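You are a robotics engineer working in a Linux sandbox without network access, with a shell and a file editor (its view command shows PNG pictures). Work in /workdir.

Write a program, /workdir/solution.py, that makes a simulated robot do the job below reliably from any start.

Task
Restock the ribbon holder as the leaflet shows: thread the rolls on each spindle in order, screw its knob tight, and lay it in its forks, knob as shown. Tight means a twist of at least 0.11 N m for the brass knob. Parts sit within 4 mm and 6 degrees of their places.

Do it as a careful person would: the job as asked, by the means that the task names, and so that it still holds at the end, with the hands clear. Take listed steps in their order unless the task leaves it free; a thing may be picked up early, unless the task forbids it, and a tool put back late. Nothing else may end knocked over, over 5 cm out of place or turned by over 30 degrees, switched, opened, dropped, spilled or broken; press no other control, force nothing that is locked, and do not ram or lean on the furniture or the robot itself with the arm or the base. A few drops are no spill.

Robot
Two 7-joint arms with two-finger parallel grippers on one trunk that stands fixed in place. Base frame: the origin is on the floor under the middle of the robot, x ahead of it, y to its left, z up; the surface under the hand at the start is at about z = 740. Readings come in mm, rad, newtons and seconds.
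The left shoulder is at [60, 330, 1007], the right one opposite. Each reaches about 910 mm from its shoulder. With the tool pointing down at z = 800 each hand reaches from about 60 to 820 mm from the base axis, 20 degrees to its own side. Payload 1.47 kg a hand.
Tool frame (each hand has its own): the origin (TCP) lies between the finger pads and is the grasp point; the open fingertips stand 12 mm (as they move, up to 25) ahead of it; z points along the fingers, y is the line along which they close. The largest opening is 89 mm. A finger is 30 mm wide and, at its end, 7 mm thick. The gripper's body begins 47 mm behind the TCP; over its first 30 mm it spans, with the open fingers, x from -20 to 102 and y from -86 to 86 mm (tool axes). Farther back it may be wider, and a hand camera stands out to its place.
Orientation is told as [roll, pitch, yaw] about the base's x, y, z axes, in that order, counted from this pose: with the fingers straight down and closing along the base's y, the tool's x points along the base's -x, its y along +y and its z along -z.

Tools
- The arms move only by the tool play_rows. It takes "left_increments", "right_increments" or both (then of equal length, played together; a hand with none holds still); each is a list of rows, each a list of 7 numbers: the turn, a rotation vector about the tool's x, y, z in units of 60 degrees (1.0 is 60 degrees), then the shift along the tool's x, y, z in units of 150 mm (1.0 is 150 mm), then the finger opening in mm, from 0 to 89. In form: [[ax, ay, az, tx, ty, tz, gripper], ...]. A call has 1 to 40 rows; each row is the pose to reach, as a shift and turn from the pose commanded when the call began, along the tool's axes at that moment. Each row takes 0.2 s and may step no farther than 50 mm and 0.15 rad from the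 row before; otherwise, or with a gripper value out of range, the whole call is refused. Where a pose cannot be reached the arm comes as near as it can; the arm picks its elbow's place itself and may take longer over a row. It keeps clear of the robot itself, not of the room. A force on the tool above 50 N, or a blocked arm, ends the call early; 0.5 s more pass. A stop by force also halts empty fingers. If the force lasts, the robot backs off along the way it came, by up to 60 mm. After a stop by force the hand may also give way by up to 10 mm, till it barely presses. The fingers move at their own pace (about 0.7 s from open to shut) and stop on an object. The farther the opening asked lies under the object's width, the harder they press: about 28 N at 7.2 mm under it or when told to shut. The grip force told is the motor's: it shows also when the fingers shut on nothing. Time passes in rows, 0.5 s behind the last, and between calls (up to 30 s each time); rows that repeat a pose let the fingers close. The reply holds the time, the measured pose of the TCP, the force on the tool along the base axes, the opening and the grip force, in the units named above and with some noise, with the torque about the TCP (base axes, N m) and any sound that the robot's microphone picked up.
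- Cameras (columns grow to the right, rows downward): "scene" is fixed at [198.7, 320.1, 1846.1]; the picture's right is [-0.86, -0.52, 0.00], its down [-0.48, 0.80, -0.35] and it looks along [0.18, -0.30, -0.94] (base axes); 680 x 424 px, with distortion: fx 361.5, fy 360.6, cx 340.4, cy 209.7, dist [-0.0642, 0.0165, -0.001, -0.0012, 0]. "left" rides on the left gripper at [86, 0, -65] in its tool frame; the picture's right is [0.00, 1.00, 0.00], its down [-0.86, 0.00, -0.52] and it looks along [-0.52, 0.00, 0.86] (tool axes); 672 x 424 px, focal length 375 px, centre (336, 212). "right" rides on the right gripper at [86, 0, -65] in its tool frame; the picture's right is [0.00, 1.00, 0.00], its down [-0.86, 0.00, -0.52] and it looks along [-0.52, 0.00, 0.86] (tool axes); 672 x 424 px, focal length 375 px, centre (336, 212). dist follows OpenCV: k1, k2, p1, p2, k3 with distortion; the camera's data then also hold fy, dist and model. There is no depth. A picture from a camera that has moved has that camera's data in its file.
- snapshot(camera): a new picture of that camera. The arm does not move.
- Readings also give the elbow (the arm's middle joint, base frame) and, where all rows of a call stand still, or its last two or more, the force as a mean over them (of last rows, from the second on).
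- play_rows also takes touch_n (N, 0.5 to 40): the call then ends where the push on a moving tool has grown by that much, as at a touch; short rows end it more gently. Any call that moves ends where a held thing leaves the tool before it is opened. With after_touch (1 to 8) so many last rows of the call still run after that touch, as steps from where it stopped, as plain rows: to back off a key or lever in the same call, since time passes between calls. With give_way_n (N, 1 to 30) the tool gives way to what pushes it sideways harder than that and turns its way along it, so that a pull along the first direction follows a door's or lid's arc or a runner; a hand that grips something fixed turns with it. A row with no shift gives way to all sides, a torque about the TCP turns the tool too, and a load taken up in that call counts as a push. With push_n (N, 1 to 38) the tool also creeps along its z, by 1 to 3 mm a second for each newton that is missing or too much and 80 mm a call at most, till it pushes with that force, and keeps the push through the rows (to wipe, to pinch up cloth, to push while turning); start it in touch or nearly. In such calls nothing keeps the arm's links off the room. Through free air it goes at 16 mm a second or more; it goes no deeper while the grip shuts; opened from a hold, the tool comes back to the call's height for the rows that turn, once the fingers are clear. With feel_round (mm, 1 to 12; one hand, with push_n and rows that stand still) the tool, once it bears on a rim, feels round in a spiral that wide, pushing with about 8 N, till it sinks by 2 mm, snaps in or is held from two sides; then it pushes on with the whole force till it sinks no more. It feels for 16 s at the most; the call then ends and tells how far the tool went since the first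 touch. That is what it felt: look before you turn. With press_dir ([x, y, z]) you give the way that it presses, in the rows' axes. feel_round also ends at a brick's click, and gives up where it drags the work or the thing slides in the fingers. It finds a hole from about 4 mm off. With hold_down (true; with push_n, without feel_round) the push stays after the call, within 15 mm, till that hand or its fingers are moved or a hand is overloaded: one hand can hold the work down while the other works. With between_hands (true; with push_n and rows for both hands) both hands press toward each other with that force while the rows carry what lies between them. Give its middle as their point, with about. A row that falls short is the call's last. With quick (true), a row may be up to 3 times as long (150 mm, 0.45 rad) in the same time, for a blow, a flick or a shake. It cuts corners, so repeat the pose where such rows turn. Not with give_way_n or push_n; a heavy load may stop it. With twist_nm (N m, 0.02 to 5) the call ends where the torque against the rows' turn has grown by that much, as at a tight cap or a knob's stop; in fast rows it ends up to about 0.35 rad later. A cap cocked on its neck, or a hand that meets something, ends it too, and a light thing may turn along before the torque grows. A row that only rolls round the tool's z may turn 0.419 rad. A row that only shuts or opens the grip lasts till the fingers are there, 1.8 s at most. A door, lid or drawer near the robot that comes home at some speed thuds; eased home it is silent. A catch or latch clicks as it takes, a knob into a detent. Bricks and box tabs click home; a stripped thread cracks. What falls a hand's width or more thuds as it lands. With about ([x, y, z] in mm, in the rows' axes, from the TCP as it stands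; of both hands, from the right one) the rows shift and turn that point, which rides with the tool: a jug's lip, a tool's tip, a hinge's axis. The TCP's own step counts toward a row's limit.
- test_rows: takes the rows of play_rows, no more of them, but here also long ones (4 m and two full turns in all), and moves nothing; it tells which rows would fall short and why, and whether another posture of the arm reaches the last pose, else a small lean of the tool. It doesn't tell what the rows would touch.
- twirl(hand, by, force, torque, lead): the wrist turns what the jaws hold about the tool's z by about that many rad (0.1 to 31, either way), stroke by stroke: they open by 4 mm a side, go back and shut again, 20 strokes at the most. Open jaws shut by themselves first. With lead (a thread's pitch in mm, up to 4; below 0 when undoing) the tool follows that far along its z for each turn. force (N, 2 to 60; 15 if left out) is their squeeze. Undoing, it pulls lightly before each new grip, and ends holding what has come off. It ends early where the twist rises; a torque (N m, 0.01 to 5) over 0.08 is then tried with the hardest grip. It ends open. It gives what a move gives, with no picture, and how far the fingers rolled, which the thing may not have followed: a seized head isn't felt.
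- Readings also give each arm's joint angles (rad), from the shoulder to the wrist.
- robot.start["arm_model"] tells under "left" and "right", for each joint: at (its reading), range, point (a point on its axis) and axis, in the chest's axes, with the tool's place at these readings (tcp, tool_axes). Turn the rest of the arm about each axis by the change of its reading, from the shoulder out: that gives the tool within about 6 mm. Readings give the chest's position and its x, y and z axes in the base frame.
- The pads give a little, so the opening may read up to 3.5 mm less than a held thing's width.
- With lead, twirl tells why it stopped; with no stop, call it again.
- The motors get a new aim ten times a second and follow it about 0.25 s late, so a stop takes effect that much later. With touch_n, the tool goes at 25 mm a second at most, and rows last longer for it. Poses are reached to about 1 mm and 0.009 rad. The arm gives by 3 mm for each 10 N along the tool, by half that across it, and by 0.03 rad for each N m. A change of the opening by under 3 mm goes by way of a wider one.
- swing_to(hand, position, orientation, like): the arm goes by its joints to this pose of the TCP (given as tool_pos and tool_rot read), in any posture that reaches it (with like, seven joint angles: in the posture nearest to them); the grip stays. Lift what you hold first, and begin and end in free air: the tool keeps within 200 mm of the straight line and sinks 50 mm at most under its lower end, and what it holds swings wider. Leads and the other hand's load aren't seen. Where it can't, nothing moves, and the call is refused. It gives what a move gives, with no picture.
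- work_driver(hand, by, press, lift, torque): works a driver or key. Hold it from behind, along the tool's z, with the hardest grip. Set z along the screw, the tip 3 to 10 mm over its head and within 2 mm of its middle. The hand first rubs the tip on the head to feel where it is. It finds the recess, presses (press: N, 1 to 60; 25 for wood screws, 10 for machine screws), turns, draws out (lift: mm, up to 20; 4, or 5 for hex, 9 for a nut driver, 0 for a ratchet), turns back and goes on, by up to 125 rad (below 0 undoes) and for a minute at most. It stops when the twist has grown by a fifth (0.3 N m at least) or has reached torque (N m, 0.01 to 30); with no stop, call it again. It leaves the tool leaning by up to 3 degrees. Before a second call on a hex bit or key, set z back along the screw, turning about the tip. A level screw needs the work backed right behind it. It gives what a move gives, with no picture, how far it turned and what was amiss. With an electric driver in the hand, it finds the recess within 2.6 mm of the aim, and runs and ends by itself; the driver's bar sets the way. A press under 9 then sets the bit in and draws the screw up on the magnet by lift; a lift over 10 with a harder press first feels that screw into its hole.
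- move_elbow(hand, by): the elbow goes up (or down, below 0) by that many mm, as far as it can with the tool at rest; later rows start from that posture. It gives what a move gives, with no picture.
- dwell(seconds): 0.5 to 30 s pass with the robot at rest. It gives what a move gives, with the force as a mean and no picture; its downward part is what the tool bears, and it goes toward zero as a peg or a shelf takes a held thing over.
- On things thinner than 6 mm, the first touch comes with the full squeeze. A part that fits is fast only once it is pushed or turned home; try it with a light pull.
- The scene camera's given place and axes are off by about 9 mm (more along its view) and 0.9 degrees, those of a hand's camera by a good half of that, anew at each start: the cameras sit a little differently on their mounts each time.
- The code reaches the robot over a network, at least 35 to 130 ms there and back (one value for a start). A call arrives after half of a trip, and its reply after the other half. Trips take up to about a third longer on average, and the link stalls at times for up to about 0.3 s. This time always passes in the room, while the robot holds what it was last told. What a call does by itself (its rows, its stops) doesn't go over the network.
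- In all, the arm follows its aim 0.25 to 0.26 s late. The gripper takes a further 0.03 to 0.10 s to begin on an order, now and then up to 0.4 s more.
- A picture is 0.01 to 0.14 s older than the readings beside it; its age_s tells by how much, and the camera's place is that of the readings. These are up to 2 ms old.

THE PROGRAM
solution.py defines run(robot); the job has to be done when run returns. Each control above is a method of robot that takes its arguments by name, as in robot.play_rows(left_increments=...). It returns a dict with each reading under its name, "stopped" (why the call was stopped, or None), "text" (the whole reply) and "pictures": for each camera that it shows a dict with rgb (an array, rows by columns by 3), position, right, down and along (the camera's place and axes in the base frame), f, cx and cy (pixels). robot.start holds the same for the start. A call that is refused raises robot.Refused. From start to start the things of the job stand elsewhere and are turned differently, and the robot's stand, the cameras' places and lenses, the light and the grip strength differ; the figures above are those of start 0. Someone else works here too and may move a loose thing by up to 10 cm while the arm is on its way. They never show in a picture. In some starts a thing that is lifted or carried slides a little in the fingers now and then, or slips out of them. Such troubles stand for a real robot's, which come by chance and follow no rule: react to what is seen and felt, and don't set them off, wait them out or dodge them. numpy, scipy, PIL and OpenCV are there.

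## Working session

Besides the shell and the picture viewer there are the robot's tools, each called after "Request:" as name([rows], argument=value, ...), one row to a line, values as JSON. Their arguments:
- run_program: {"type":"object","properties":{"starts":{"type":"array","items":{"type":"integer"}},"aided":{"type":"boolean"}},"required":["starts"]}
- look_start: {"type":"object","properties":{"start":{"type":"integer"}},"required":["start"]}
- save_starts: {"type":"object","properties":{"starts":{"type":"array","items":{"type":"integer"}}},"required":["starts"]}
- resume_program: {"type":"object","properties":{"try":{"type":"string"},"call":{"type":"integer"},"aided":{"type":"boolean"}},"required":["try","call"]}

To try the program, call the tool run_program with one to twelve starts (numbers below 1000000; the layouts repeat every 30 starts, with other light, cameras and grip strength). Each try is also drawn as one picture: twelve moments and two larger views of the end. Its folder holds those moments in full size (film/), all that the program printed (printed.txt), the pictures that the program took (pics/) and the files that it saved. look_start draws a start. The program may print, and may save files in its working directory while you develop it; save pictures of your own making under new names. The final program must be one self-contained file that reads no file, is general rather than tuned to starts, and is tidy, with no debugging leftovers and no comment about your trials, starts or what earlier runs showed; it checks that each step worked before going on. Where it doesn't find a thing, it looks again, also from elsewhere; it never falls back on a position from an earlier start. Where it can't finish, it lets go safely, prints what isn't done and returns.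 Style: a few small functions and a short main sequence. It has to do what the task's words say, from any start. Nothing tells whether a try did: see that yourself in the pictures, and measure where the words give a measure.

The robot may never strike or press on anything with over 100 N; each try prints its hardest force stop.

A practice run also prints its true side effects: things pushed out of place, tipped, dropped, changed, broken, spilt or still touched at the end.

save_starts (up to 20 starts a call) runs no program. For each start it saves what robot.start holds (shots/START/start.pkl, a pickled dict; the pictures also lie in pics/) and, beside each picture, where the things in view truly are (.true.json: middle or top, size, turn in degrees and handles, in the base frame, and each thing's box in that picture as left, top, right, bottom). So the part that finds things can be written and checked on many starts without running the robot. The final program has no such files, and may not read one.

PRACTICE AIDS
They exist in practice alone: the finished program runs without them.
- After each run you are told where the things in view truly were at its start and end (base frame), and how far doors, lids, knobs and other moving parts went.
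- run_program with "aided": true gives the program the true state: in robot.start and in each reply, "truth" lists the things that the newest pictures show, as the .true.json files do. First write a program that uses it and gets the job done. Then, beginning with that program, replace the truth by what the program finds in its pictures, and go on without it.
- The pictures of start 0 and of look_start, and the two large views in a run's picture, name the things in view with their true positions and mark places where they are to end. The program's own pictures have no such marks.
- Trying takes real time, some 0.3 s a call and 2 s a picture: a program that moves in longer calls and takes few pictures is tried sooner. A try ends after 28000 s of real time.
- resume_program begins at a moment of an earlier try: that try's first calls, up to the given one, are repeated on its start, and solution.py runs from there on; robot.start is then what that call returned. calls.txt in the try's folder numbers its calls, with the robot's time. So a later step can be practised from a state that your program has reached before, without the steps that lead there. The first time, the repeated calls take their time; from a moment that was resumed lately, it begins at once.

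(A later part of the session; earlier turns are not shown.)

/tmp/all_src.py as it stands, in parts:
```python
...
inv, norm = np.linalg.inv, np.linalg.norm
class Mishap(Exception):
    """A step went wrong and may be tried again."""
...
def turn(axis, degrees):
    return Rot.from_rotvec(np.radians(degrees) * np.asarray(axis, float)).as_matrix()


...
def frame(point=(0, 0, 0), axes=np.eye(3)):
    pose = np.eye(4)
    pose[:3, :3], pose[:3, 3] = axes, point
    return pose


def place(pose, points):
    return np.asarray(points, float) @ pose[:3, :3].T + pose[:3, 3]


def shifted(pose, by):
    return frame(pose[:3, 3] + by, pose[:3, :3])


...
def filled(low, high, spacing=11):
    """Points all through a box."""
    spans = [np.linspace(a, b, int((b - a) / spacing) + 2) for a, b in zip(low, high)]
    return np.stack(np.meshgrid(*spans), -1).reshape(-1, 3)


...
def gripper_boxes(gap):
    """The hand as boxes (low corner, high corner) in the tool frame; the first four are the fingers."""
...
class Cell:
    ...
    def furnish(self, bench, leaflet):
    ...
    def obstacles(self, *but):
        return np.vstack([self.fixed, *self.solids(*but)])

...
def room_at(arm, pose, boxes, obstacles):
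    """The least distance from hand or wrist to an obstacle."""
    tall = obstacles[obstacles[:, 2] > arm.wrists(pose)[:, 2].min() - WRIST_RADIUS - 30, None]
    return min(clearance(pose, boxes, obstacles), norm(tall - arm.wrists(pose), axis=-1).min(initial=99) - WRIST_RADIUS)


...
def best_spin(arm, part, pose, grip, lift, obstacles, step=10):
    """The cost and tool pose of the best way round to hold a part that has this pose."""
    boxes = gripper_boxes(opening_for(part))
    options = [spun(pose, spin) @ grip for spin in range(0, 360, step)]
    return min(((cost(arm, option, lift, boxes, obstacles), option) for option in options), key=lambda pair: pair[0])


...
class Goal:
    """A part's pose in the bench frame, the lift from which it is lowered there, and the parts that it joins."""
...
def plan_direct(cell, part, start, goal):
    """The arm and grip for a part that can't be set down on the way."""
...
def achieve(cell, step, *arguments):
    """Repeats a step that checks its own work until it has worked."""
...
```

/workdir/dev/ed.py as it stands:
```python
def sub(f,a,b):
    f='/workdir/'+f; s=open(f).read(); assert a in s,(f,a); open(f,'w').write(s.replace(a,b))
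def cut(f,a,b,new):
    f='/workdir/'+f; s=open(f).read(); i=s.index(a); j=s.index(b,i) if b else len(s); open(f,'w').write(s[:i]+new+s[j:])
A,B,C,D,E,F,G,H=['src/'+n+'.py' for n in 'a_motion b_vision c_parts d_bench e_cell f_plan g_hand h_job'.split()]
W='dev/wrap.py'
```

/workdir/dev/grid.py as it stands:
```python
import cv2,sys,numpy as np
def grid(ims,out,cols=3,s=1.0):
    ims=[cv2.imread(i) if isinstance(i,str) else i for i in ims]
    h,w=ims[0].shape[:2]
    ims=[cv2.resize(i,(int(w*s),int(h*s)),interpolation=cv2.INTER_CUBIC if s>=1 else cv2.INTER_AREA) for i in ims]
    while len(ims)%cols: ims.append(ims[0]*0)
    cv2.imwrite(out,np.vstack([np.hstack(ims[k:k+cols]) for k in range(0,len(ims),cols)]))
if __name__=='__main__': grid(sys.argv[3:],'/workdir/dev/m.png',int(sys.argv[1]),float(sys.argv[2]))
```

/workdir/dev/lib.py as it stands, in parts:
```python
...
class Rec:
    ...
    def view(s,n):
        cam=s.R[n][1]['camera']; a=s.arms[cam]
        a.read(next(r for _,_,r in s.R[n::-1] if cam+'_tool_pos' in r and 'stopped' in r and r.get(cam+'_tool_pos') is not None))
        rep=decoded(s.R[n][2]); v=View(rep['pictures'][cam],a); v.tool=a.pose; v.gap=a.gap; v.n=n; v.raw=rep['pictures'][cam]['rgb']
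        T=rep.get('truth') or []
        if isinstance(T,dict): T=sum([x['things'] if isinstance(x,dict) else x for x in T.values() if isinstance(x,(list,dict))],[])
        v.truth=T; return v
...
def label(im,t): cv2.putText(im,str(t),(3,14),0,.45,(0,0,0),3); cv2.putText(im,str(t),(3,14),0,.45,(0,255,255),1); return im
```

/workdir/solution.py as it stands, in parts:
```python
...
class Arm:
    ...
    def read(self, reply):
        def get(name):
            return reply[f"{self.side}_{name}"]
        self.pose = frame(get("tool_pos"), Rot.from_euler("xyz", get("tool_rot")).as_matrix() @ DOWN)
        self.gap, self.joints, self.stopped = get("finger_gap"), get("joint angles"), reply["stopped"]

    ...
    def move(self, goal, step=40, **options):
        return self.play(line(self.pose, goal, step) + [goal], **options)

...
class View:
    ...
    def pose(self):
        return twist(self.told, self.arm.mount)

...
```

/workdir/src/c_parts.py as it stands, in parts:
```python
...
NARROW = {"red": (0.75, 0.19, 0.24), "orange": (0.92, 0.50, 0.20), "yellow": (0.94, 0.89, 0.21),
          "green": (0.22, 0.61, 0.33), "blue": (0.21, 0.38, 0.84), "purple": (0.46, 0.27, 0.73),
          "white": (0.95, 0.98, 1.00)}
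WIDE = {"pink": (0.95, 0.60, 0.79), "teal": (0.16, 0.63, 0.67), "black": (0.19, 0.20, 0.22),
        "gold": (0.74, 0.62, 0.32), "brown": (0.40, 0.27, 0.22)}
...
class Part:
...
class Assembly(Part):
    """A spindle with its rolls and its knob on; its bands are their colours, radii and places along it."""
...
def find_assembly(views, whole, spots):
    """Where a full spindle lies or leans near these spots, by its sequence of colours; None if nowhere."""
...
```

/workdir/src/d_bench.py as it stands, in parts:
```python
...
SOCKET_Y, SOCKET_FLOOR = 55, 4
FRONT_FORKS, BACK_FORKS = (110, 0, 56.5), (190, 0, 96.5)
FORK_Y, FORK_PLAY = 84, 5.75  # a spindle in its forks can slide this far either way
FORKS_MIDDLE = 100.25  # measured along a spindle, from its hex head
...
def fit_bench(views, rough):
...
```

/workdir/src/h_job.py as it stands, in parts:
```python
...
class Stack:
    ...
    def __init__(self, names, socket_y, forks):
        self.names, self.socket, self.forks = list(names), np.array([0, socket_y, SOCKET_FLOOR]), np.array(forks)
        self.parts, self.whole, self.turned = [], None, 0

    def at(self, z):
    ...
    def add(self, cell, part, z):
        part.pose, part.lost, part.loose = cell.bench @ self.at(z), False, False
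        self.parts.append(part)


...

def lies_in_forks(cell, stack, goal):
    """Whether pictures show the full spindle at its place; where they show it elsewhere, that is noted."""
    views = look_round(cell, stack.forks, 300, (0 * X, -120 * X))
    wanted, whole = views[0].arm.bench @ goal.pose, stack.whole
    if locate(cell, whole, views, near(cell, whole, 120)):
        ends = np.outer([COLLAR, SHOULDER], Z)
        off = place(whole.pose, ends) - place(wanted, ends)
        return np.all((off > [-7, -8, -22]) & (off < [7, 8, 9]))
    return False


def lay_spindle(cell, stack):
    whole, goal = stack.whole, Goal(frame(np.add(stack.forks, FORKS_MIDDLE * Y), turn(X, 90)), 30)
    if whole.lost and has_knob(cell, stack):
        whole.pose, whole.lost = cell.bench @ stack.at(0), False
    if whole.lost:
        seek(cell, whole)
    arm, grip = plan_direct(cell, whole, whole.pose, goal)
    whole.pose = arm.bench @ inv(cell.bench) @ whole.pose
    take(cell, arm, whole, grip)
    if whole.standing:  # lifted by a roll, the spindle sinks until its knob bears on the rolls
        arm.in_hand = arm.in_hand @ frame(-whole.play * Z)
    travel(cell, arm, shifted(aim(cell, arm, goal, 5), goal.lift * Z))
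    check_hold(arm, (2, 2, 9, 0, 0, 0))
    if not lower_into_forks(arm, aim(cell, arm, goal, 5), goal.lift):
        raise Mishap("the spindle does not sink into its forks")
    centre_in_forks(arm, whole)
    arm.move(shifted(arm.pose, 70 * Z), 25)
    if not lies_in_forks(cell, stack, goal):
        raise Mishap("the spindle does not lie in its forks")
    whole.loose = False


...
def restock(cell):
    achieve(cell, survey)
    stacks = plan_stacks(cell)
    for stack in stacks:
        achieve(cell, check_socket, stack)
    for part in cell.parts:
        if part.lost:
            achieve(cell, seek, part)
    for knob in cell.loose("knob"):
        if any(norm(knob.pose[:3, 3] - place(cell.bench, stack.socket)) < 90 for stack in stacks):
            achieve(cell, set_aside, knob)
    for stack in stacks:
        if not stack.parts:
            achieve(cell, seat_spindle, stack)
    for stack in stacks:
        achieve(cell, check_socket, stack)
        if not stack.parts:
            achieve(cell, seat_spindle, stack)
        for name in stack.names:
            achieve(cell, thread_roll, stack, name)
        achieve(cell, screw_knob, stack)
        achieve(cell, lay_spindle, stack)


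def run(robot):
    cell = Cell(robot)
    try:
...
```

```bash
cd /workdir/dev; cat > cf.sh <<'E'
#!/bin/sh
grep -h "centre_in_forks\|lower_into\|!!! lay" /workdir/runs/$1*/log.txt | sed 's/stopped in row \([0-9]*\) ([a-z]* hand): the force on the tool changed by \([0-9.]*\).*/TOUCH row \1 \2/; s/<lay_spindle//; s/<centre_in_forks//; s/, /,/g; s/ q \[.*\] ez [0-9]*//' | cut -c1-120
E
chmod +x cf.sh; ./cf.sh 030_start94; echo; ./cf.sh 030_start111
```

```text
275 t671 l move<lower_into_forks 2 [731.3,66.3,833.4] F [0.9,1.2,-3.7] gap 51.8 
276 t672 l move<settle<lower_into_forks 2 [731.8,64.9,832.2] F [0.2,0.3,-4.1] gap 51.8 
277 t673 l move<settle<lower_into_forks 2 [731.6,65.5,833.4] F [-0.1,0.1,-3.7] gap 51.8 
278 t677 l move<lower_into_forks 22 [731.0,65.3,802.2] F [-1.4,0.3,-2.7] gap 51.8 TOUCH row 20 
279 t679 l move 14 [731.0,60.6,802.4] F [-1.5,0.5,-2.7] gap 51.8 TOUCH row 6 
280 t680 l grip<release 2 [732.6,60.2,801.4] F [0.4,1.4,-0.2] gap 65.9 
281 t681 l move<release 2 [732.5,60.3,801.3] F [-0.3,-0.1,-0.8] gap 65.9 
282 t684 l move 7 [731.0,8.5,802.5] F [-0.8,0.5,0.0] gap 65.9 
283 t685 l move<settle 2 [732.0,7.1,800.4] F [-0.2,-0.1,0.2] gap 65.9 
284 t686 l grip 2 [731.7,7.2,800.1] F [-1.2,0.1,0.3] gap 51.5 
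285 t689 l move 9 [731.8,16.2,801.0] F [-3.0,-1.8,-0.4] gap 51.5 
286 t690 l move<settle 2 [731.9,20.1,800.8] F [-2.8,-1.4,0.0] gap 51.5 
287 t691 l grip 2 [731.9,20.2,800.9] F [-0.1,-0.2,0.3] gap 65.7 
!!! lay_spindle: the assembly slipped out of the fingers
428 t1107 l move<lower_into_forks 2 [808.1,68.5,872.1] F [0.3,0.4,-4.4] gap 57.9 
429 t1108 l move<settle<lower_into_forks 2 [808.9,67.8,871.8] F [0.0,-0.7,-4.1] gap 57.9 
430 t1112 l move<lower_into_forks 22 [808.0,68.2,842.6] F [-1.2,-0.4,-1.4] gap 57.9 TOUCH row 19 
431 t1114 l move 14 [807.7,64.8,844.0] F [0.7,0.4,-0.5] gap 57.6 TOUCH row 7 
432 t1115 l grip<release 2 [807.1,64.5,843.1] F [0.4,0.8,0.8] gap 71.5 
433 t1116 l move<release 2 [807.1,64.5,843.0] F [-0.3,0.4,0.1] gap 71.5 
434 t1119 l move 7 [807.6,9.0,843.8] F [0.6,-1.1,-0.3] gap 71.5 
435 t1120 l move<settle 2 [807.1,10.0,842.8] F [-0.1,-0.1,1.2] gap 71.5 
436 t1121 l grip 2 [807.1,9.9,843.1] F [-0.3,0.6,0.3] gap 57.8 
437 t1124 l move 8 [807.3,19.6,843.1] F [0.0,-0.7,1.5] gap 57.8 
438 t1125 l move<settle 2 [807.4,19.6,843.0] F [-3.2,-1.5,2.5] gap 57.8 
439 t1126 l move<settle 2 [807.3,19.7,843.0] F [-3.1,-2.8,2.8] gap 57.8 
440 t1126 l move<settle 2 [807.3,21.4,842.7] F [-1.5,-3.2,1.8] gap 57.8 
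441 t1128 l grip 2 [807.7,23.4,842.1] F [0.5,0.1,-0.3] gap 72.1 

227 t643 l move<lower_into_forks 2 [580.6,109.6,833.2] F [0.1,-0.5,-4.3] gap 51.5 
228 t647 l move<lower_into_forks 21 [580.4,109.9,802.6] F [-0.5,-0.6,-1.3] gap 51.5 TOUCH row 18 
229 t649 l move 13 [580.2,107.8,803.0] F [-0.2,1.4,-2.1] gap 51.5 TOUCH row 6 
230 t650 l grip<release 2 [580.2,107.2,802.3] F [0.4,0.2,0.2] gap 65.5 
231 t651 l move<release 2 [580.2,107.3,802.3] F [-0.6,0.0,-0.5] gap 65.5 
232 t654 l move 6 [579.6,58.0,801.7] F [0.1,0.7,0.0] gap 65.5 
233 t656 l grip 2 [579.8,58.2,801.7] F [0.5,0.7,-0.1] gap 51.7 
234 t658 l move 9 [580.5,70.0,802.4] F [-0.1,-1.1,0.5] gap 51.7 
235 t659 l move<settle 2 [579.6,70.5,802.4] F [-0.3,-1.0,0.0] gap 51.7 
236 t660 l move<settle 2 [580.0,70.8,801.8] F [-0.4,-0.9,0.9] gap 51.7 
237 t662 l grip 2 [580.0,70.8,801.6] F [-0.2,-0.1,-0.7] gap 66.1 
357 t1060 l move<lower_into_forks 2 [659.0,110.2,873.7] F [0.6,0.0,-3.6] gap 57.5 
358 t1064 l move<lower_into_forks 22 [659.8,111.1,844.1] F [-0.1,0.1,-0.4] gap 57.5 TOUCH row 17 
359 t1066 l move 14 [660.0,108.1,844.6] F [0.3,1.3,-1.2] gap 57.5 TOUCH row 6 
360 t1068 l grip<release 2 [660.3,108.4,843.4] F [-0.2,-0.1,0.9] gap 72.0 
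361 t1069 l move<release 2 [660.3,108.4,843.4] F [0.2,0.0,0.0] gap 72.0 
362 t1072 l move 7 [659.2,56.6,843.4] F [0.4,0.2,-0.1] gap 72.0 
363 t1073 l move<settle 2 [660.1,57.1,843.0] F [0.3,-0.4,0.0] gap 72.0 
364 t1074 l grip 2 [659.9,57.1,842.7] F [-0.2,0.2,0.5] gap 57.4 
365 t1076 l move 8 [660.5,65.7,842.6] F [-0.4,-2.0,0.0] gap 57.4 
366 t1077 l move<settle 2 [660.1,69.3,842.6] F [0.2,-1.4,0.1] gap 57.4 
367 t1078 l move<settle 2 [659.6,68.0,842.5] F [-0.4,0.4,0.4] gap 57.4 
368 t1080 l grip 2 [659.6,67.8,842.5] F [0.4,-0.4,-0.1] gap 72.4 
```

```bash
cd /workdir/dev; cat > b4.py <<'E'
from lib import *
for d in sorted(sum([glob.glob(f'/workdir/runs/{p}*') for p in sys.argv[1:]],[])):
    r=Rec(os.path.basename(d)); who={int(l.split()[0]):l for l in r.log if l[:1].isdigit()}
    B=r.arms['left'].bench[:2,3]; T=np.round((B-20)/50)*50+20
    for n,w in r.who.items():
        if 'lies_in' in w and 'lies_in' not in who[n-2]:
            v=r.view(n); s=v.arm.side; m=n
            while 'lower_into' not in who[m]: m-=1
            Y_=[r.R[k][2][s+'_tool_pos'][1] for k in range(m,n-2)]
            G=[k-m for k in range(m,n-2) if 'grip<centre' in who[k]]
            z=836 if r.R[m][2][s+'_tool_pos'][2]>825 else 796
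            ts=[t for t in v.truth if abs(t['centre'][2]-z)<5 and abs(t['centre'][0]-T[0]-(190 if z>800 else 110))<8]
            sp=[t['centre'][1] for t in ts if 'spindle' in t['name']]
            if not sp or len(G)<2: print(d,n,'?'); continue
            rolls=[t['centre'][1]-sp[0] for t in ts if 'roll' in t['name']]
            push=np.array(Y_[G[0]:G[1]+1])-Y_[G[0]]
            print(os.path.basename(d)[9:],s[0],z,'off',sp[0]-T[1],'touch %.1f'%(Y_[1]-Y_[0]),'push',push[1:],'rolls',np.array(rolls,int))
E
python3 b4.py 030
```

```text
111 l 796 off 10.0 touch -2.1 push [11.8 12.3 12.6 12.6] rolls [ 53  34  14  -5 -25 -45 -64]
111 l 836 off 12.0 touch -3.0 push [ 8.6 12.2 10.9 10.7] rolls [ 49  21  -6 -36 -64]
117 l 796 off 11.0 touch -3.4 push [11.6 12.  13.3 13.3] rolls [ 53  34  14  -5 -25 -45 -64]
117 r 836 off 11.0 touch -4.9 push [ 8.9 11.  11.3 11.2] rolls [ 49  22  -6 -34 -62]
94 l 796 off 10.0 touch -4.7 push [ 9.  12.9 13. ] rolls [ 54  34  15  -5 -25 -44 -64]
94 l 836 off 10.0 touch -3.4 push [ 9.7  9.7  9.8 11.5 13.5] rolls [ 49  21  -6 -35 -63]
```

```bash
cd /workdir/dev; cat > b5.py <<'E'
from lib import *
from multiprocessing import Pool
def one(d):
    r=Rec(os.path.basename(d)); who={int(l.split()[0]):l for l in r.log if l[:1].isdigit()}
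    B=r.arms['left'].bench[:2,3]; T=np.round((B-20)/50)*50+20; out=[]
    N=[n for n,w in r.who.items() if 'lies_in' in w]
    for n1,n2 in zip(N[::2],N[1::2]):
        V=[r.view(n1),r.view(n2)]; a=V[0].arm; m=n1
        while 'lower_into' not in who[m]: m-=1
        s='left' if who[m].split()[2]=='l' else 'right'
        wide=r.R[m][2][s+'_tool_pos'][2]>825; z=838 if wide else 798; forks=BACK_FORKS if wide else FRONT_FORKS
        sp=[t['centre'][1] for v in V for t in v.truth if 'spindle' in t['name'] and abs(t['centre'][2]-z)<5 and t['tilt']>45]
        if not sp: continue
        goal=frame(np.add(forks,FORKS_MIDDLE*Y),turn(X,90))
        whole=Assembly([Part(n) for n in (WIDE if wide else NARROW)],a.bench@goal)
        spots=filled(whole.middle*[1,1,0]+[-85,-85,740],whole.middle*[1,1,0]+[85,85,740],5)[::2]
        p=find_assembly(V,whole,spots); b=fit_bench(V,a.bench)
        out.append(dict(run=os.path.basename(d),n=(n1,n2),wide=wide,true=sp[0]-T[1]-8.75,p=p,b=b,b0=a.bench,goal=goal,T=T))
    return out
if __name__=='__main__':
    D=sorted(sum([glob.glob(f'/workdir/runs/{p}*') for p in ('026','027','029','030')],[]))
    R=sum(Pool(2).map(one,D),[]); pickle.dump(R,open('b5.pkl','wb'))
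    for wide in 0,1:
        rs=[x for x in R if x['wide']==wide and x['p'] is not None]
        for k in 'b0','b':
            e=np.array([(place(inv(x[k])@x['p'],100*Z)-place(x['goal'],100*Z))[1]-x['true'] for x in rs]); print(wide,k,len(e),e.mean().round(2),e.std().round(2),e.min().round(1),e.max().round(1))
        e=np.array([x['b'][1,3]-x['T'][1] for x in rs]); print(' bench',e.mean().round(2),e.std().round(2),e.min().round(1),e.max().round(1))
E
time python3 b5.py
```

```text
multiprocessing.pool.RemoteTraceback: 
"""
Traceback (most recent call last):
  File "/workdir/dev/b5.py", line 17, in one
    p=find_assembly(V,whole,spots); b=fit_bench(V,a.bench)
                                      ~~~~~~~~~^^^^^^^^^^^
  File "/tmp/all_src.py", line 662, in fit_bench
    raise Mishap("the holder's outline isn't clear")
lib.Mishap: the holder's outline isn't clear
"""

The above exception was the direct cause of the following exception:

Traceback (most recent call last):
  File "/workdir/dev/b5.py", line 22, in <module>
    R=sum(Pool(2).map(one,D),[]); pickle.dump(R,open('b5.pkl','wb'))
          ~~~~~~~~~~~^^^^^^^
lib.Mishap: the holder's outline isn't clear

real	1m31.095s
user	2m23.918s
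sys	0m20.004s
```

```bash
cd /workdir/dev; sed -i 's/b=fit_bench(V,a.bench)/b=trace(V,a.bench,np.r_[plate_edges(*BLOCK), plate_edges(*PLATE)],darkness,(9,9,0,0,0,.1),(5,3,2,1))[0]/' b5.py; time python3 b5.py
```

```text
0 b0 32 1.2 1.0 -1.6 3.2
0 b 32 1.41 0.83 -0.4 2.9
 bench -1.07 1.06 -3.6 0.7
1 b0 31 1.84 0.95 0.1 3.6
1 b 31 2.15 0.68 1.0 3.8
 bench -0.98 0.85 -2.9 0.7
real	2m48.534s
user	4m34.547s
sys	0m40.619s
```

```bash
cd /workdir/dev; cat > b6.py <<'E'
from lib import *
r=Rec('030_start111'); cell=r.cell
for x in 420,520,620:
  for y in -30,70,170:
    bench=frame([x,y,740]); cell.furnish(bench,shifted(bench,[330,0,0]))
    G=[Goal(frame(np.add(f,FORKS_MIDDLE*Y),turn(X,90)),30) for f in (FRONT_FORKS,BACK_FORKS)]
    cell.parts=[Assembly([Part(n) for n in N],bench@g.pose) for N,g in zip((NARROW,WIDE),G)]
    for a in cell.arms: a.bench=bench
    w=cell.parts[0]
    try:
        arm,grip=plan_direct(cell,w,w.pose,G[0]); c,p=best_spin(arm,w,w.pose,grip,25,cell.obstacles(w))
        print(x,y,arm.side,round(c,1),p[:3,3],p[:3,2].round(2)*100,round(room_at(arm,p,gripper_boxes(68),cell.obstacles(w)),1))
    except Unfinished as e: print(x,y,e)
E
python3 b6.py
```

```text
420 -30 left 1.6 [526.  -31.4 801.3] [ 63.  17. -75.] 10.7
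420 70 left 1.6 [526.   68.6 801.3] [ 63.  17. -75.] 10.7
420 170 left 2.4 [526.9 168.6 801.9] [ 49.  17. -85.] 9.3
520 -30 left 1.5 [626.  -31.4 801.3] [ 63.  17. -75.] 10.7
520 70 left 1.6 [626.   68.6 801.3] [ 63.  17. -75.] 10.7
520 170 left 1.7 [626.  168.6 801.3] [ 63.  17. -75.] 10.7
620 -30 left 1.4 [725.9 -27.8 801.3] [ 64.   0. -77.] 11.8
620 70 left 1.6 [726.   68.6 801.3] [ 63.  17. -75.] 10.7
620 170 left 1.7 [726.  168.6 801.3] [ 63.  17. -75.] 10.7
```

```bash
cd /workdir; cat src/*.py > solution.py; cat >> solution.py <<'E'

def run(robot):
    arm = Arm.__new__(Arm); arm.robot, arm.side, arm.load, arm.opening = robot, "left", None, 66
    arm.read(robot.start)
    def truth(tag):
        T = robot.snapshot(camera="left")["truth"]
        if isinstance(T, dict): T = sum([x['things'] if isinstance(x, dict) else x for x in T.values() if isinstance(x, (list, dict))], [])
        print(tag, arm.pose[:3, 3].round(1), [(t['name'][:6], t['centre'][1]) for t in T if abs(t['centre'][2] - 797) < 5 and 'roll' not in t['name']])
    truth("start")
    arm.grip(0)
    for sign in 1, -1, 1, -1:
        arm.move(shifted(arm.pose, sign * 24 * Y), 2, touch_n=8); truth(f"touch {sign}")
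        for k in range(4):
            arm.move(shifted(arm.pose, sign * 1.5 * Y), 0.5)
            f = robot.dwell(seconds=0.6)["left_force"]; truth(f"  {f}")
            if abs(f[1]) > 8: break
E
```

```text
(no output)
```

Request:
resume_program(try="030_start111", call=232, aided=true)

```text
start 111: the program ran to its end; ended at 704 s after 49 calls; force stops 0; side effects: ribbon roll05 is still touched; ribbon roll06 is still touched; picture: runs/031_start111/film.png
truly, at the start (base frame, mm): silver spindle middle [464.0, 282.0, 831.0], turned -165.0 degrees; narrow ribbon roll middle [416.0, 509.0, 750.0], turned 114.0 degrees; narrow ribbon roll middle [558.0, 379.0, 750.0], turned -4.0 degrees; narrow ribbon roll middle [369.0, 366.0, 750.0], turned -38.0 degrees; narrow ribbon roll middle [727.0, 534.0, 750.0], turned 13.0 degrees; narrow ribbon roll middle [634.0, 462.0, 750.0], turned 56.0 degrees; narrow ribbon roll middle [670.0, 267.0, 750.0], turned -154.0 degrees; narrow ribbon roll middle [485.0, 643.0, 750.0], turned 55.0 degrees; silver spindle middle [385.0, 140.0, 831.0], turned 162.0 degrees; wide ribbon roll middle [692.0, -229.0, 754.0], turned 161.0 degrees; wide ribbon roll middle [537.0, -219.0, 754.0], turned -113.0 degrees; wide ribbon roll middle [708.0, -118.0, 754.0], turned -126.0 degrees; wide ribbon roll middle [410.0, -222.0, 754.0], turned 179.0 degrees; wide ribbon roll middle [583.0, -99.0, 754.0], turned 41.0 degrees; brass knob middle [337.0, -93.0, 756.0], turned -34.0 degrees; brass knob middle [388.0, -25.0, 756.0], turned -87.0 degrees
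truly, at the end (base frame, mm): silver spindle middle [470.0, 65.0, 835.0], turned -151.0 degrees; narrow ribbon roll middle [581.0, 178.0, 796.0], turned -1.0 degrees; narrow ribbon roll middle [581.0, 158.0, 796.0], turned 0.0 degrees; narrow ribbon roll middle [581.0, 138.0, 796.0], turned 0.0 degrees; narrow ribbon roll middle [581.0, 119.0, 796.0], turned 0.0 degrees; narrow ribbon roll middle [581.0, 99.0, 796.0], turned 0.0 degrees; narrow ribbon roll middle [582.0, 73.0, 797.0], turned -180.0 degrees; narrow ribbon roll middle [583.0, 53.0, 797.0], turned -179.0 degrees; silver spindle middle [581.0, 124.0, 798.0], turned -180.0 degrees; wide ribbon roll middle [537.0, -219.0, 754.0], turned -113.0 degrees; wide ribbon roll middle [708.0, -118.0, 754.0], turned -126.0 degrees; wide ribbon roll middle [410.0, -222.0, 754.0], turned 179.0 degrees; wide ribbon roll middle [583.0, -99.0, 754.0], turned 41.0 degrees; brass knob middle [337.0, -93.0, 756.0], turned -34.0 degrees; brass knob middle [581.0, 27.0, 798.0], turned 0.0 degrees; leaflet middle [861.0, 182.0, 873.0], turned -96.0 degrees
start [583.4  60.2 803.1] [('silver', 124.0), ('brass ', 27.0)]
touch 1 [582.8  75.  803.5] [('silver', 133.0), ('brass ', 36.0)]
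  [-0.5, -4.1, 0.0] [582.9  75.1 803.8] [('silver', 133.0), ('brass ', 36.0)]
  [0.5, -5.2, 0.4] [582.8  75.2 803.8] [('silver', 133.0), ('brass ', 36.0)]
  [0.6, -8.6, 0.8] [582.6  75.3 804.2] [('silver', 133.0), ('brass ', 36.0)]
touch -1 [582.9  59.8 803. ] [('silver', 124.0), ('brass ', 27.0)]
  [-2.4, 3.1, 1.4] [583.   59.7 803. ] [('silver', 124.0), ('brass ', 27.0)]
  [-1.8, 4.3, 0.1] [582.9  59.7 802.9] [('silver', 124.0), ('brass ', 27.0)]
  [-2.4, 5.9, 1.6] [582.9  59.7 802.8] [('silver', 124.0), ('brass ', 27.0)]
  [-5.8, 8.2, 3.8] [583.   59.7 802.7] [('silver', 124.0), ('brass ', 27.0)]
touch 1 [582.7  75.  803.6] [('silver', 133.0), ('brass ', 36.0)]
  [-0.7, -6.0, 0.8] [582.5  75.  803.5] [('silver', 133.0), ('brass ', 36.0)]
  [-0.3, -8.6, 0.4] [582.5  75.  803.5] [('silver', 133.0), ('brass ', 36.0)]
touch -1 [583.   60.4 803. ] [('silver', 124.0), ('brass ', 27.0)]
  [-1.3, 2.2, 0.3] [583.   59.9 802.9] [('silver', 124.0), ('brass ', 27.0)]
  [-3.4, 3.8, 1.6] [583.   59.9 802.9] [('silver', 124.0), ('brass ', 27.0)]
  [-3.9, 7.3, 1.4] [583.   59.9 802.9] [('silver', 124.0), ('brass ', 27.0)]
  [-2.1, 7.3, 2.0] [583.2  59.5 803. ] [('silver', 124.0), ('brass ', 27.0)]
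```

```bash
cd /workdir/dev; cat > e.py <<'E'
from ed import *
sub(D,'''FORK_Y, FORK_PLAY = 84, 5.75  # a spindle in its forks can slide this far either way''','''FORK_Y, FORK_PLAY = 84, 4  # a spindle in its forks can slide this far either way''')
sub(H,'''        self.names, self.socket, self.forks = list(names), np.array([0, socket_y, SOCKET_FLOOR]), np.array(forks)
''','''        self.names, self.socket, self.forks = list(names), np.array([0, socket_y, SOCKET_FLOOR]), np.array(forks)
        self.in_forks = Goal(frame(self.forks + FORKS_MIDDLE * Y, turn(X, 90)), 30)
''')
sub(H,'''def lies_in_forks(cell, stack, goal):
    """Whether pictures show the full spindle at its place; where they show it elsewhere, that is noted."""''','''def lies_in_forks(cell, stack, slack):
    """Whether pictures show the full spindle at its place, within this slack along it; notes where it is."""''')
sub(H,'''views[0].arm.bench @ goal.pose, stack.whole''','''views[0].arm.bench @ stack.in_forks.pose, stack.whole''')
sub(H,'''(off > [-7, -8, -22]) & (off < [7, 8, 9])''','''(off > [-7, -slack, -22]) & (off < [7, slack, 9])''')
sub(H,'''stack.whole, Goal(frame(np.add(stack.forks, FORKS_MIDDLE * Y), turn(X, 90)), 30)''','''stack.whole, stack.in_forks''')
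sub(H,'''    arm.move(shifted(arm.pose, 70 * Z), 25)
    if not lies_in_forks(cell, stack, goal):
        raise Mishap("the spindle does not lie in its forks")
    whole.loose = False
''','''    arm.move(arm.pose @ frame(-70 * Z), 25)
    if not lies_in_forks(cell, stack, 8):
        raise Mishap("the spindle does not lie in its forks")
    whole.loose = False


def check_forks(cell, stack):
    """Lays a spindle anew if it has been knocked from its place."""
    if not lies_in_forks(cell, stack, 3):
        stack.whole.loose = True
        lay_spindle(cell, stack)
''')
sub(H,'''        achieve(cell, lay_spindle, stack)

''','''        achieve(cell, lay_spindle, stack)
    if stacks[1].whole.dropped:
        achieve(cell, check_forks, stacks[0])

''')
E
python3 e.py; cat mk_inject.sh inject.py
```

```text
#!/bin/sh
cd /workdir; (cat src/*.py dev/wrap.py; sed "s/@DROPS@/$2/; s/@MODE@/$1/" dev/inject.py) > solution.py; python3 -m py_compile solution.py

# ======== dev fault injection
_DROPS = dict(@DROPS@)
_plain_play = Arm.play
def _play(self, poses, **o):
    if self.load and _DROPS.get(self.load.kind, 0) > 0 and _sys._getframe(1).f_code.co_name == 'fly' and len(poses) > 9 and _armed(self):
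        rng = np.random.default_rng(int(abs(self.pose[:3, 3]).sum() * 1000))
        k = int(rng.integers(max(4, len(poses) // 3), len(poses) - 4))
        _DROPS[self.load.kind] -= 1; self.load.injected = True
        _plain_play(self, poses[:k])
        load, self.load, self.opening = self.load, None, self.load.width + 12
        _plain_play(self, poses[k:k + 2] + [poses[k + 1]])
        self.load, self.opening = load, 0
        return _plain_play(self, [self.pose] * 2)
    return _plain_play(self, poses, **o)
def _armed(arm):
    names = [f.name for f in traceback.extract_stack()]
    return 'put_down' not in names and not getattr(arm.load, 'injected', False)
Arm.play = _play
if '@MODE@' == 'knob':
    def _carry(cell, stack, knob):
        goal = Goal(stack.at(TIP - 3), 12, stack.parts)
        arm = fetch(cell, knob, goal)
        travel(cell, arm, arm.within_reach(shifted(aim(cell, arm, goal), 55 * Z)))
        check_hold(arm, FLAT)
        places = [g for g in free_places(cell, knob, place(cell.bench, [-60, -250 * arm.sign * -1, 0]))]
        put_down(cell, arm, next(g for g in places if best_spin(arm, knob, arm.bench @ g.pose, inv(arm.in_hand), 25, cell.obstacles())[0] < np.inf))
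        knob.injected = False; print('carried')
    def restock(cell):
        achieve(cell, survey)
        stacks = plan_stacks(cell)
        for k in range(6):
            knobs = cell.loose('knob')
            if not knobs: break
            knob = knobs[k % len(knobs)]
            try: achieve(cell, _carry, stacks[k % 2], knob)
            except Unfinished as e:
                print('FAILED', e); free_hands(cell); knob.loose = False
```

```bash
cd /workdir; dev/mk_inject.sh job "assembly=2"
```

```text
(no output)
```

Request:
run_program(starts=[115,205,94,202,207,210], aided=true)

```text
start 115: the program ran to its end; ended at 1292 s after 466 calls; force stops 0; side effects: none; picture: runs/032_start115/film.png
truly, at the start (base frame, mm): silver spindle middle [473.0, 172.0, 831.0], turned -123.0 degrees; narrow ribbon roll middle [620.0, 211.0, 750.0], turned 131.0 degrees; narrow ribbon roll middle [327.0, 526.0, 750.0], turned 69.0 degrees; narrow ribbon roll middle [536.0, 357.0, 750.0], turned -32.0 degrees; narrow ribbon roll middle [493.0, 536.0, 750.0], turned 95.0 degrees; narrow ribbon roll middle [401.0, 328.0, 750.0], turned -26.0 degrees; narrow ribbon roll middle [426.0, 438.0, 750.0], turned 85.0 degrees; narrow ribbon roll middle [744.0, 329.0, 750.0], turned -169.0 degrees; silver spindle middle [420.0, -111.0, 831.0], turned 170.0 degrees; wide ribbon roll middle [442.0, -394.0, 754.0], turned -61.0 degrees; wide ribbon roll middle [362.0, 213.0, 754.0], turned -88.0 degrees; wide ribbon roll middle [533.0, -157.0, 754.0], turned -47.0 degrees; wide ribbon roll middle [319.0, -37.0, 754.0], turned 82.0 degrees; wide ribbon roll middle [395.0, -196.0, 754.0], turned 60.0 degrees; brass knob middle [309.0, 40.0, 756.0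], turned -129.0 degrees; brass knob middle [307.0, -226.0, 756.0], turned 48.0 degrees
truly, at the end (base frame, mm): narrow ribbon roll middle [531.0, 134.0, 797.0], turned 0.0 degrees; narrow ribbon roll middle [531.0, 114.0, 796.0], turned 180.0 degrees; narrow ribbon roll middle [531.0, 95.0, 796.0], turned 0.0 degrees; narrow ribbon roll middle [531.0, 75.0, 796.0], turned 0.0 degrees; narrow ribbon roll middle [531.0, 55.0, 796.0], turned 179.0 degrees; narrow ribbon roll middle [531.0, 34.0, 796.0], turned 0.0 degrees; narrow ribbon roll middle [531.0, 11.0, 796.0], turned 180.0 degrees; silver spindle middle [288.0, 55.0, 768.0], turned 96.0 degrees; wide ribbon roll middle [239.0, 52.0, 765.0], turned 92.0 degrees; wide ribbon roll middle [270.0, 54.0, 769.0], turned -87.0 degrees; wide ribbon roll middle [299.0, 56.0, 769.0], turned -87.0 degrees; wide ribbon roll middle [327.0, 56.0, 769.0], turned 93.0 degrees; wide ribbon roll middle [354.0, 59.0, 769.0], turned 93.0 degrees; brass knob middle [531.0, -17.0, 798.0], turned 0.0 degrees; brass knob middle [385.0, 61.0, 771.0], turned 92.0 degrees
[123 t280] thread_roll: the yellow slipped out of the fingers
[246 t674] lay_spindle: the assembly slipped out of the fingers
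[324 t847] thread_roll: the black slipped out of the fingers
[426 t1199] lay_spindle: the assembly slipped out of the fingers
[464 t1274] Stopped: the assembly is nowhere to be seen. Not in place: assembly
end 466 1292.0

start 205: the program ran to its end; ended at 1188 s after 441 calls; force stops 0; side effects: none; picture: runs/032_start205/film.png
truly, at the start (base frame, mm): silver spindle middle [473.0, 172.0, 831.0], turned -123.0 degrees; narrow ribbon roll middle [620.0, 211.0, 750.0], turned 131.0 degrees; narrow ribbon roll middle [327.0, 526.0, 750.0], turned 69.0 degrees; narrow ribbon roll middle [536.0, 357.0, 750.0], turned -32.0 degrees; narrow ribbon roll middle [493.0, 536.0, 750.0], turned 95.0 degrees; narrow ribbon roll middle [401.0, 328.0, 750.0], turned -26.0 degrees; narrow ribbon roll middle [426.0, 438.0, 750.0], turned 85.0 degrees; narrow ribbon roll middle [744.0, 329.0, 750.0], turned -169.0 degrees; silver spindle middle [420.0, -111.0, 831.0], turned 170.0 degrees; wide ribbon roll middle [442.0, -394.0, 754.0], turned -61.0 degrees; wide ribbon roll middle [362.0, 213.0, 754.0], turned -88.0 degrees; wide ribbon roll middle [533.0, -157.0, 754.0], turned -47.0 degrees; wide ribbon roll middle [319.0, -37.0, 754.0], turned 82.0 degrees; wide ribbon roll middle [395.0, -196.0, 754.0], turned 60.0 degrees; brass knob middle [309.0, 40.0, 756.0], turned -129.0 degrees; brass knob middle [307.0, -226.0, 756.0], turned 48.0 degrees
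truly, at the end (base frame, mm): silver spindle middle [529.0, 79.0, 798.0], turned 180.0 degrees; narrow ribbon roll middle [529.0, 132.0, 796.0], turned -180.0 degrees; narrow ribbon roll middle [529.0, 113.0, 796.0], turned 0.0 degrees; narrow ribbon roll middle [529.0, 93.0, 796.0], turned 0.0 degrees; narrow ribbon roll middle [529.0, 74.0, 796.0], turned 0.0 degrees; narrow ribbon roll middle [529.0, 54.0, 796.0], turned 0.0 degrees; narrow ribbon roll middle [529.0, 34.0, 796.0], turned 0.0 degrees; narrow ribbon roll middle [529.0, 14.0, 796.0], turned -180.0 degrees; silver spindle middle [609.0, 79.0, 838.0], turned 0.0 degrees; wide ribbon roll middle [610.0, 129.0, 836.0], turned 0.0 degrees; wide ribbon roll middle [609.0, 101.0, 836.0], turned 180.0 degrees; wide ribbon roll middle [609.0, 73.0, 836.0], turned 180.0 degrees; wide ribbon roll middle [610.0, 44.0, 836.0], turned 180.0 degrees; wide ribbon roll middle [609.0, 16.0, 836.0], turned 180.0 degrees; brass knob middle [529.0, -18.0, 798.0], turned 0.0 degrees; brass knob middle [609.0, -18.0, 838.0], turned 0.0 degrees
[133 t295] thread_roll: the fingers did not close on the green
[229 t623] lay_spindle: the assembly slipped out of the fingers
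[247 t663] lay_spindle: the assembly has shifted in the fingers
[403 t1116] lay_spindle: the assembly slipped out of the fingers
end 441 1187.5

start 94: the program ran to its end; ended at 680 s after 270 calls; force stops 0; side effects: none; picture: runs/032_start94/film.png
truly, at the start (base frame, mm): silver spindle middle [694.0, 263.0, 831.0], turned 86.0 degrees; narrow ribbon roll middle [875.0, 429.0, 750.0], turned 165.0 degrees; narrow ribbon roll middle [594.0, 323.0, 750.0], turned -140.0 degrees; narrow ribbon roll middle [763.0, 286.0, 750.0], turned -2.0 degrees; narrow ribbon roll middle [572.0, 484.0, 750.0], turned 43.0 degrees; narrow ribbon roll middle [782.0, 400.0, 750.0], turned 42.0 degrees; narrow ribbon roll middle [519.0, 91.0, 750.0], turned 180.0 degrees; narrow ribbon roll middle [681.0, 353.0, 750.0], turned 63.0 degrees; silver spindle middle [582.0, -251.0, 831.0], turned 20.0 degrees; wide ribbon roll middle [668.0, -354.0, 754.0], turned 142.0 degrees; wide ribbon roll middle [754.0, -226.0, 754.0], turned 96.0 degrees; wide ribbon roll middle [701.0, -145.0, 754.0], turned -8.0 degrees; wide ribbon roll middle [618.0, -125.0, 754.0], turned -11.0 degrees; wide ribbon roll middle [514.0, -67.0, 754.0], turned 109.0 degrees; brass knob middle [669.0, 202.0, 756.0], turned -157.0 degrees; brass knob middle [668.0, 91.0, 756.0], turned 66.0 degrees
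truly, at the end (base frame, mm): silver spindle middle [767.0, 92.0, 772.0], turned 55.0 degrees; narrow ribbon roll middle [723.0, 123.0, 774.0], turned 54.0 degrees; narrow ribbon roll middle [739.0, 112.0, 774.0], turned -126.0 degrees; narrow ribbon roll middle [756.0, 100.0, 774.0], turned -127.0 degrees; narrow ribbon roll middle [772.0, 89.0, 774.0], turned -126.0 degrees; narrow ribbon roll middle [788.0, 77.0, 774.0], turned -126.0 degrees; narrow ribbon roll middle [804.0, 66.0, 774.0], turned 54.0 degrees; narrow ribbon roll middle [820.0, 54.0, 774.0], turned -127.0 degrees; silver spindle middle [620.0, 15.0, 835.0], turned 30.0 degrees; wide ribbon roll middle [668.0, -354.0, 754.0], turned 142.0 degrees; wide ribbon roll middle [754.0, -226.0, 754.0], turned 96.0 degrees; wide ribbon roll middle [701.0, -145.0, 754.0], turned -8.0 degrees; wide ribbon roll middle [618.0, -125.0, 754.0], turned -11.0 degrees; wide ribbon roll middle [514.0, -67.0, 754.0], turned 109.0 degrees; brass knob middle [846.0, 37.0, 772.0], turned 55.0 degrees; brass knob middle [558.0, 232.0, 756.0], turned 46.0 degrees
[119 t269] thread_roll: the fingers did not close on the orange
[255 t651] lay_spindle: the assembly slipped out of the fingers
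[268 t671] Stopped: no hand can get at the assembly. Not in place: pink, teal, black, gold, brown, knob, assembly
end 270 679.6

start 202: the program ran to its end; ended at 1119 s after 401 calls; force stops 0; side effects: none; picture: runs/032_start202/film.png
truly, at the start (base frame, mm): silver spindle middle [401.0, 280.0, 831.0], turned 117.0 degrees; narrow ribbon roll middle [604.0, 436.0, 750.0], turned 141.0 degrees; narrow ribbon roll middle [842.0, 481.0, 750.0], turned -149.0 degrees; narrow ribbon roll middle [607.0, 559.0, 750.0], turned 31.0 degrees; narrow ribbon roll middle [464.0, 364.0, 750.0], turned 95.0 degrees; narrow ribbon roll middle [716.0, 311.0, 750.0], turned -111.0 degrees; narrow ribbon roll middle [434.0, 123.0, 750.0], turned -164.0 degrees; narrow ribbon roll middle [443.0, 445.0, 750.0], turned 160.0 degrees; silver spindle middle [550.0, 349.0, 831.0], turned -79.0 degrees; wide ribbon roll middle [557.0, -8.0, 754.0], turned -34.0 degrees; wide ribbon roll middle [450.0, -127.0, 754.0], turned 42.0 degrees; wide ribbon roll middle [723.0, -52.0, 754.0], turned -34.0 degrees; wide ribbon roll middle [738.0, -210.0, 754.0], turned -180.0 degrees; wide ribbon roll middle [447.0, -236.0, 754.0], turned -120.0 degrees; brass knob middle [444.0, 43.0, 756.0], turned -54.0 degrees; brass knob middle [536.0, -89.0, 756.0], turned -19.0 degrees
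truly, at the end (base frame, mm): silver spindle middle [730.0, 193.0, 793.0], turned -126.0 degrees; narrow ribbon roll middle [628.0, 231.0, 797.0], turned 0.0 degrees; narrow ribbon roll middle [629.0, 211.0, 796.0], turned 0.0 degrees; narrow ribbon roll middle [629.0, 192.0, 796.0], turned 0.0 degrees; narrow ribbon roll middle [629.0, 172.0, 796.0], turned 0.0 degrees; narrow ribbon roll middle [629.0, 153.0, 796.0], turned 180.0 degrees; narrow ribbon roll middle [629.0, 133.0, 796.0], turned 180.0 degrees; narrow ribbon roll middle [629.0, 113.0, 796.0], turned -180.0 degrees; silver spindle middle [629.0, 180.0, 798.0], turned 180.0 degrees; wide ribbon roll middle [696.0, 218.0, 808.0], turned -102.0 degrees; wide ribbon roll middle [717.0, 203.0, 798.0], turned -114.0 degrees; wide ribbon roll middle [738.0, 187.0, 788.0], turned 25.0 degrees; wide ribbon roll middle [759.0, 171.0, 779.0], turned 167.0 degrees; wide ribbon roll middle [780.0, 155.0, 772.0], turned 163.0 degrees; brass knob middle [629.0, 83.0, 798.0], turned 180.0 degrees; brass knob middle [802.0, 137.0, 761.0], turned 16.0 degrees
[227 t629] lay_spindle: the assembly slipped out of the fingers
[388 t1096] lay_spindle: the assembly slipped out of the fingers
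[399 t1111] Stopped: no hand can get at the assembly. Not in place: assembly
end 401 1119.3

start 207: the program ran to its end; ended at 297 s after 89 calls; force stops 0; side effects: none; picture: runs/032_start207/film.png
truly, at the start (base frame, mm): silver spindle middle [640.0, 247.0, 831.0], turned -52.0 degrees; narrow ribbon roll middle [724.0, 238.0, 750.0], turned -97.0 degrees; narrow ribbon roll middle [515.0, 456.0, 750.0], turned 87.0 degrees; narrow ribbon roll middle [526.0, 182.0, 750.0], turned 80.0 degrees; narrow ribbon roll middle [386.0, 397.0, 750.0], turned -141.0 degrees; narrow ribbon roll middle [646.0, 383.0, 750.0], turned 14.0 degrees; narrow ribbon roll middle [419.0, 160.0, 750.0], turned 111.0 degrees; narrow ribbon roll middle [535.0, 322.0, 750.0], turned -111.0 degrees; silver spindle middle [702.0, -152.0, 831.0], turned 88.0 degrees; wide ribbon roll middle [594.0, -411.0, 754.0], turned -81.0 degrees; wide ribbon roll middle [352.0, -94.0, 754.0], turned 165.0 degrees; wide ribbon roll middle [623.0, -249.0, 754.0], turned -24.0 degrees; wide ribbon roll middle [435.0, -408.0, 754.0], turned 100.0 degrees; wide ribbon roll middle [477.0, -199.0, 754.0], turned 90.0 degrees; brass knob middle [347.0, 119.0, 756.0], turned 157.0 degrees; brass knob middle [483.0, -305.0, 756.0], turned 74.0 degrees
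truly, at the end (base frame, mm): silver spindle middle [711.0, 155.0, 753.0], turned 127.0 degrees; narrow ribbon roll middle [724.0, 238.0, 750.0], turned -97.0 degrees; narrow ribbon roll middle [515.0, 456.0, 750.0], turned 87.0 degrees; narrow ribbon roll middle [526.0, 182.0, 750.0], turned 80.0 degrees; narrow ribbon roll middle [386.0, 397.0, 750.0], turned -141.0 degrees; narrow ribbon roll middle [646.0, 383.0, 750.0], turned 14.0 degrees; narrow ribbon roll middle [419.0, 160.0, 750.0], turned 111.0 degrees; narrow ribbon roll middle [535.0, 322.0, 750.0], turned -111.0 degrees; silver spindle middle [702.0, -152.0, 831.0], turned 88.0 degrees; wide ribbon roll middle [594.0, -411.0, 754.0], turned -81.0 degrees; wide ribbon roll middle [352.0, -94.0, 754.0], turned 165.0 degrees; wide ribbon roll middle [623.0, -249.0, 754.0], turned -24.0 degrees; wide ribbon roll middle [435.0, -408.0, 754.0], turned 100.0 degrees; wide ribbon roll middle [477.0, -199.0, 754.0], turned 90.0 degrees; brass knob middle [347.0, 119.0, 756.0], turned 157.0 degrees; brass knob middle [483.0, -305.0, 756.0], turned 74.0 degrees
[46 t124] seat_spindle: the spindle slipped out of the fingers
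[57 t138] seat_spindle: no hand can get at the spindle
[67 t180] seat_spindle: no hand can get at the spindle
[77 t222] seat_spindle: no hand can get at the spindle
[87 t265] seat_spindle: no hand can get at the spindle
[87 t265] Stopped: seat_spindle failed again and again. Not in place: red, orange, yellow, green, blue, purple, white, pink, teal, black, gold, brown, knob, knob, spindle, spindle
end 89 296.9

start 210: the program ran to its end; ended at 1276 s after 466 calls; force stops 0; side effects: none; picture: runs/032_start210/film.png
truly, at the start (base frame, mm): silver spindle middle [421.0, 174.0, 831.0], turned -72.0 degrees; narrow ribbon roll middle [409.0, 483.0, 750.0], turned -150.0 degrees; narrow ribbon roll middle [562.0, 467.0, 750.0], turned 133.0 degrees; narrow ribbon roll middle [349.0, 281.0, 750.0], turned -5.0 degrees; narrow ribbon roll middle [654.0, 210.0, 750.0], turned 17.0 degrees; narrow ribbon roll middle [313.0, 397.0, 750.0], turned 120.0 degrees; narrow ribbon roll middle [513.0, 248.0, 750.0], turned 142.0 degrees; narrow ribbon roll middle [442.0, 337.0, 750.0], turned -155.0 degrees; silver spindle middle [317.0, 51.0, 831.0], turned -171.0 degrees; wide ribbon roll middle [437.0, -389.0, 754.0], turned -125.0 degrees; wide ribbon roll middle [376.0, -279.0, 754.0], turned 11.0 degrees; wide ribbon roll middle [654.0, -141.0, 754.0], turned -142.0 degrees; wide ribbon roll middle [673.0, -291.0, 754.0], turned -149.0 degrees; wide ribbon roll middle [386.0, -164.0, 754.0], turned 8.0 degrees; brass knob middle [463.0, -140.0, 756.0], turned 121.0 degrees; brass knob middle [499.0, -291.0, 756.0], turned 2.0 degrees
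truly, at the end (base frame, mm): silver spindle middle [530.0, 29.0, 798.0], turned 180.0 degrees; narrow ribbon roll middle [530.0, 82.0, 796.0], turned 0.0 degrees; narrow ribbon roll middle [530.0, 61.0, 796.0], turned 0.0 degrees; narrow ribbon roll middle [530.0, 41.0, 796.0], turned 0.0 degrees; narrow ribbon roll middle [530.0, 22.0, 796.0], turned 0.0 degrees; narrow ribbon roll middle [530.0, 2.0, 796.0], turned -180.0 degrees; narrow ribbon roll middle [530.0, -18.0, 796.0], turned 0.0 degrees; narrow ribbon roll middle [530.0, -37.0, 796.0], turned -180.0 degrees; silver spindle middle [611.0, 29.0, 838.0], turned -180.0 degrees; wide ribbon roll middle [611.0, 79.0, 836.0], turned -180.0 degrees; wide ribbon roll middle [611.0, 51.0, 836.0], turned -180.0 degrees; wide ribbon roll middle [611.0, 23.0, 836.0], turned -180.0 degrees; wide ribbon roll middle [611.0, -5.0, 836.0], turned 0.0 degrees; wide ribbon roll middle [611.0, -33.0, 837.0], turned 0.0 degrees; brass knob middle [530.0, -68.0, 798.0], turned 0.0 degrees; brass knob middle [611.0, -68.0, 838.0], turned -180.0 degrees
[76 t182] seat_spindle: the hex head did not sink into its socket
[224 t479] screw_knob: the knob has shifted in the fingers
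[265 t704] lay_spindle: the assembly slipped out of the fingers
[291 t756] lay_spindle: the fingers did not get to the last roll
[423 t1184] lay_spindle: the assembly slipped out of the fingers
[434 t1199] lay_spindle: there is no room round the assembly
[440 t1223] lay_spindle: the assembly has shifted in the fingers
end 466 1276.1
```

```bash
cd /workdir/dev; cat > b7.py <<'E'
from lib import *
ims=[]
for run,ns in (('032_start207',range(47,57)),('032_start115',range(427,441)),('032_start94',range(256,268)),('032_start202',range(389,399))):
    r=Rec(run); N=[n for n in ns if n in r.who][-3:]
    for n in N: ims.append(label(np.ascontiguousarray(r.view(n).raw[:,:,::-1]),f'{run} {n}'))
    print(run,[l for l in r.log if 'locate' in l][-1], r.arms['left'].bench[:2,3])
montage(ims,'m.png',3,0.7)
E
python3 b7.py
```

```text
032_start207     locate spindle True (array([711.7, 153.3, 753.3]), array([ 0.6, -0.8, -0.1])) [471.7  18.9]
032_start115     locate assembly False (array([512.9,  30.7, 941.9]), array([ 0.6, -0.7,  0.4])) [420.6  68.2]
032_start94     locate assembly True (array([777.9,  85.6, 771.1]), array([ 0.8, -0.6, -0. ])) [621.   68.7]
032_start202     locate assembly True (array([740.9, 184.9, 781.6]), array([ 0.7, -0.5, -0.4])) [518.9 169. ]
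```

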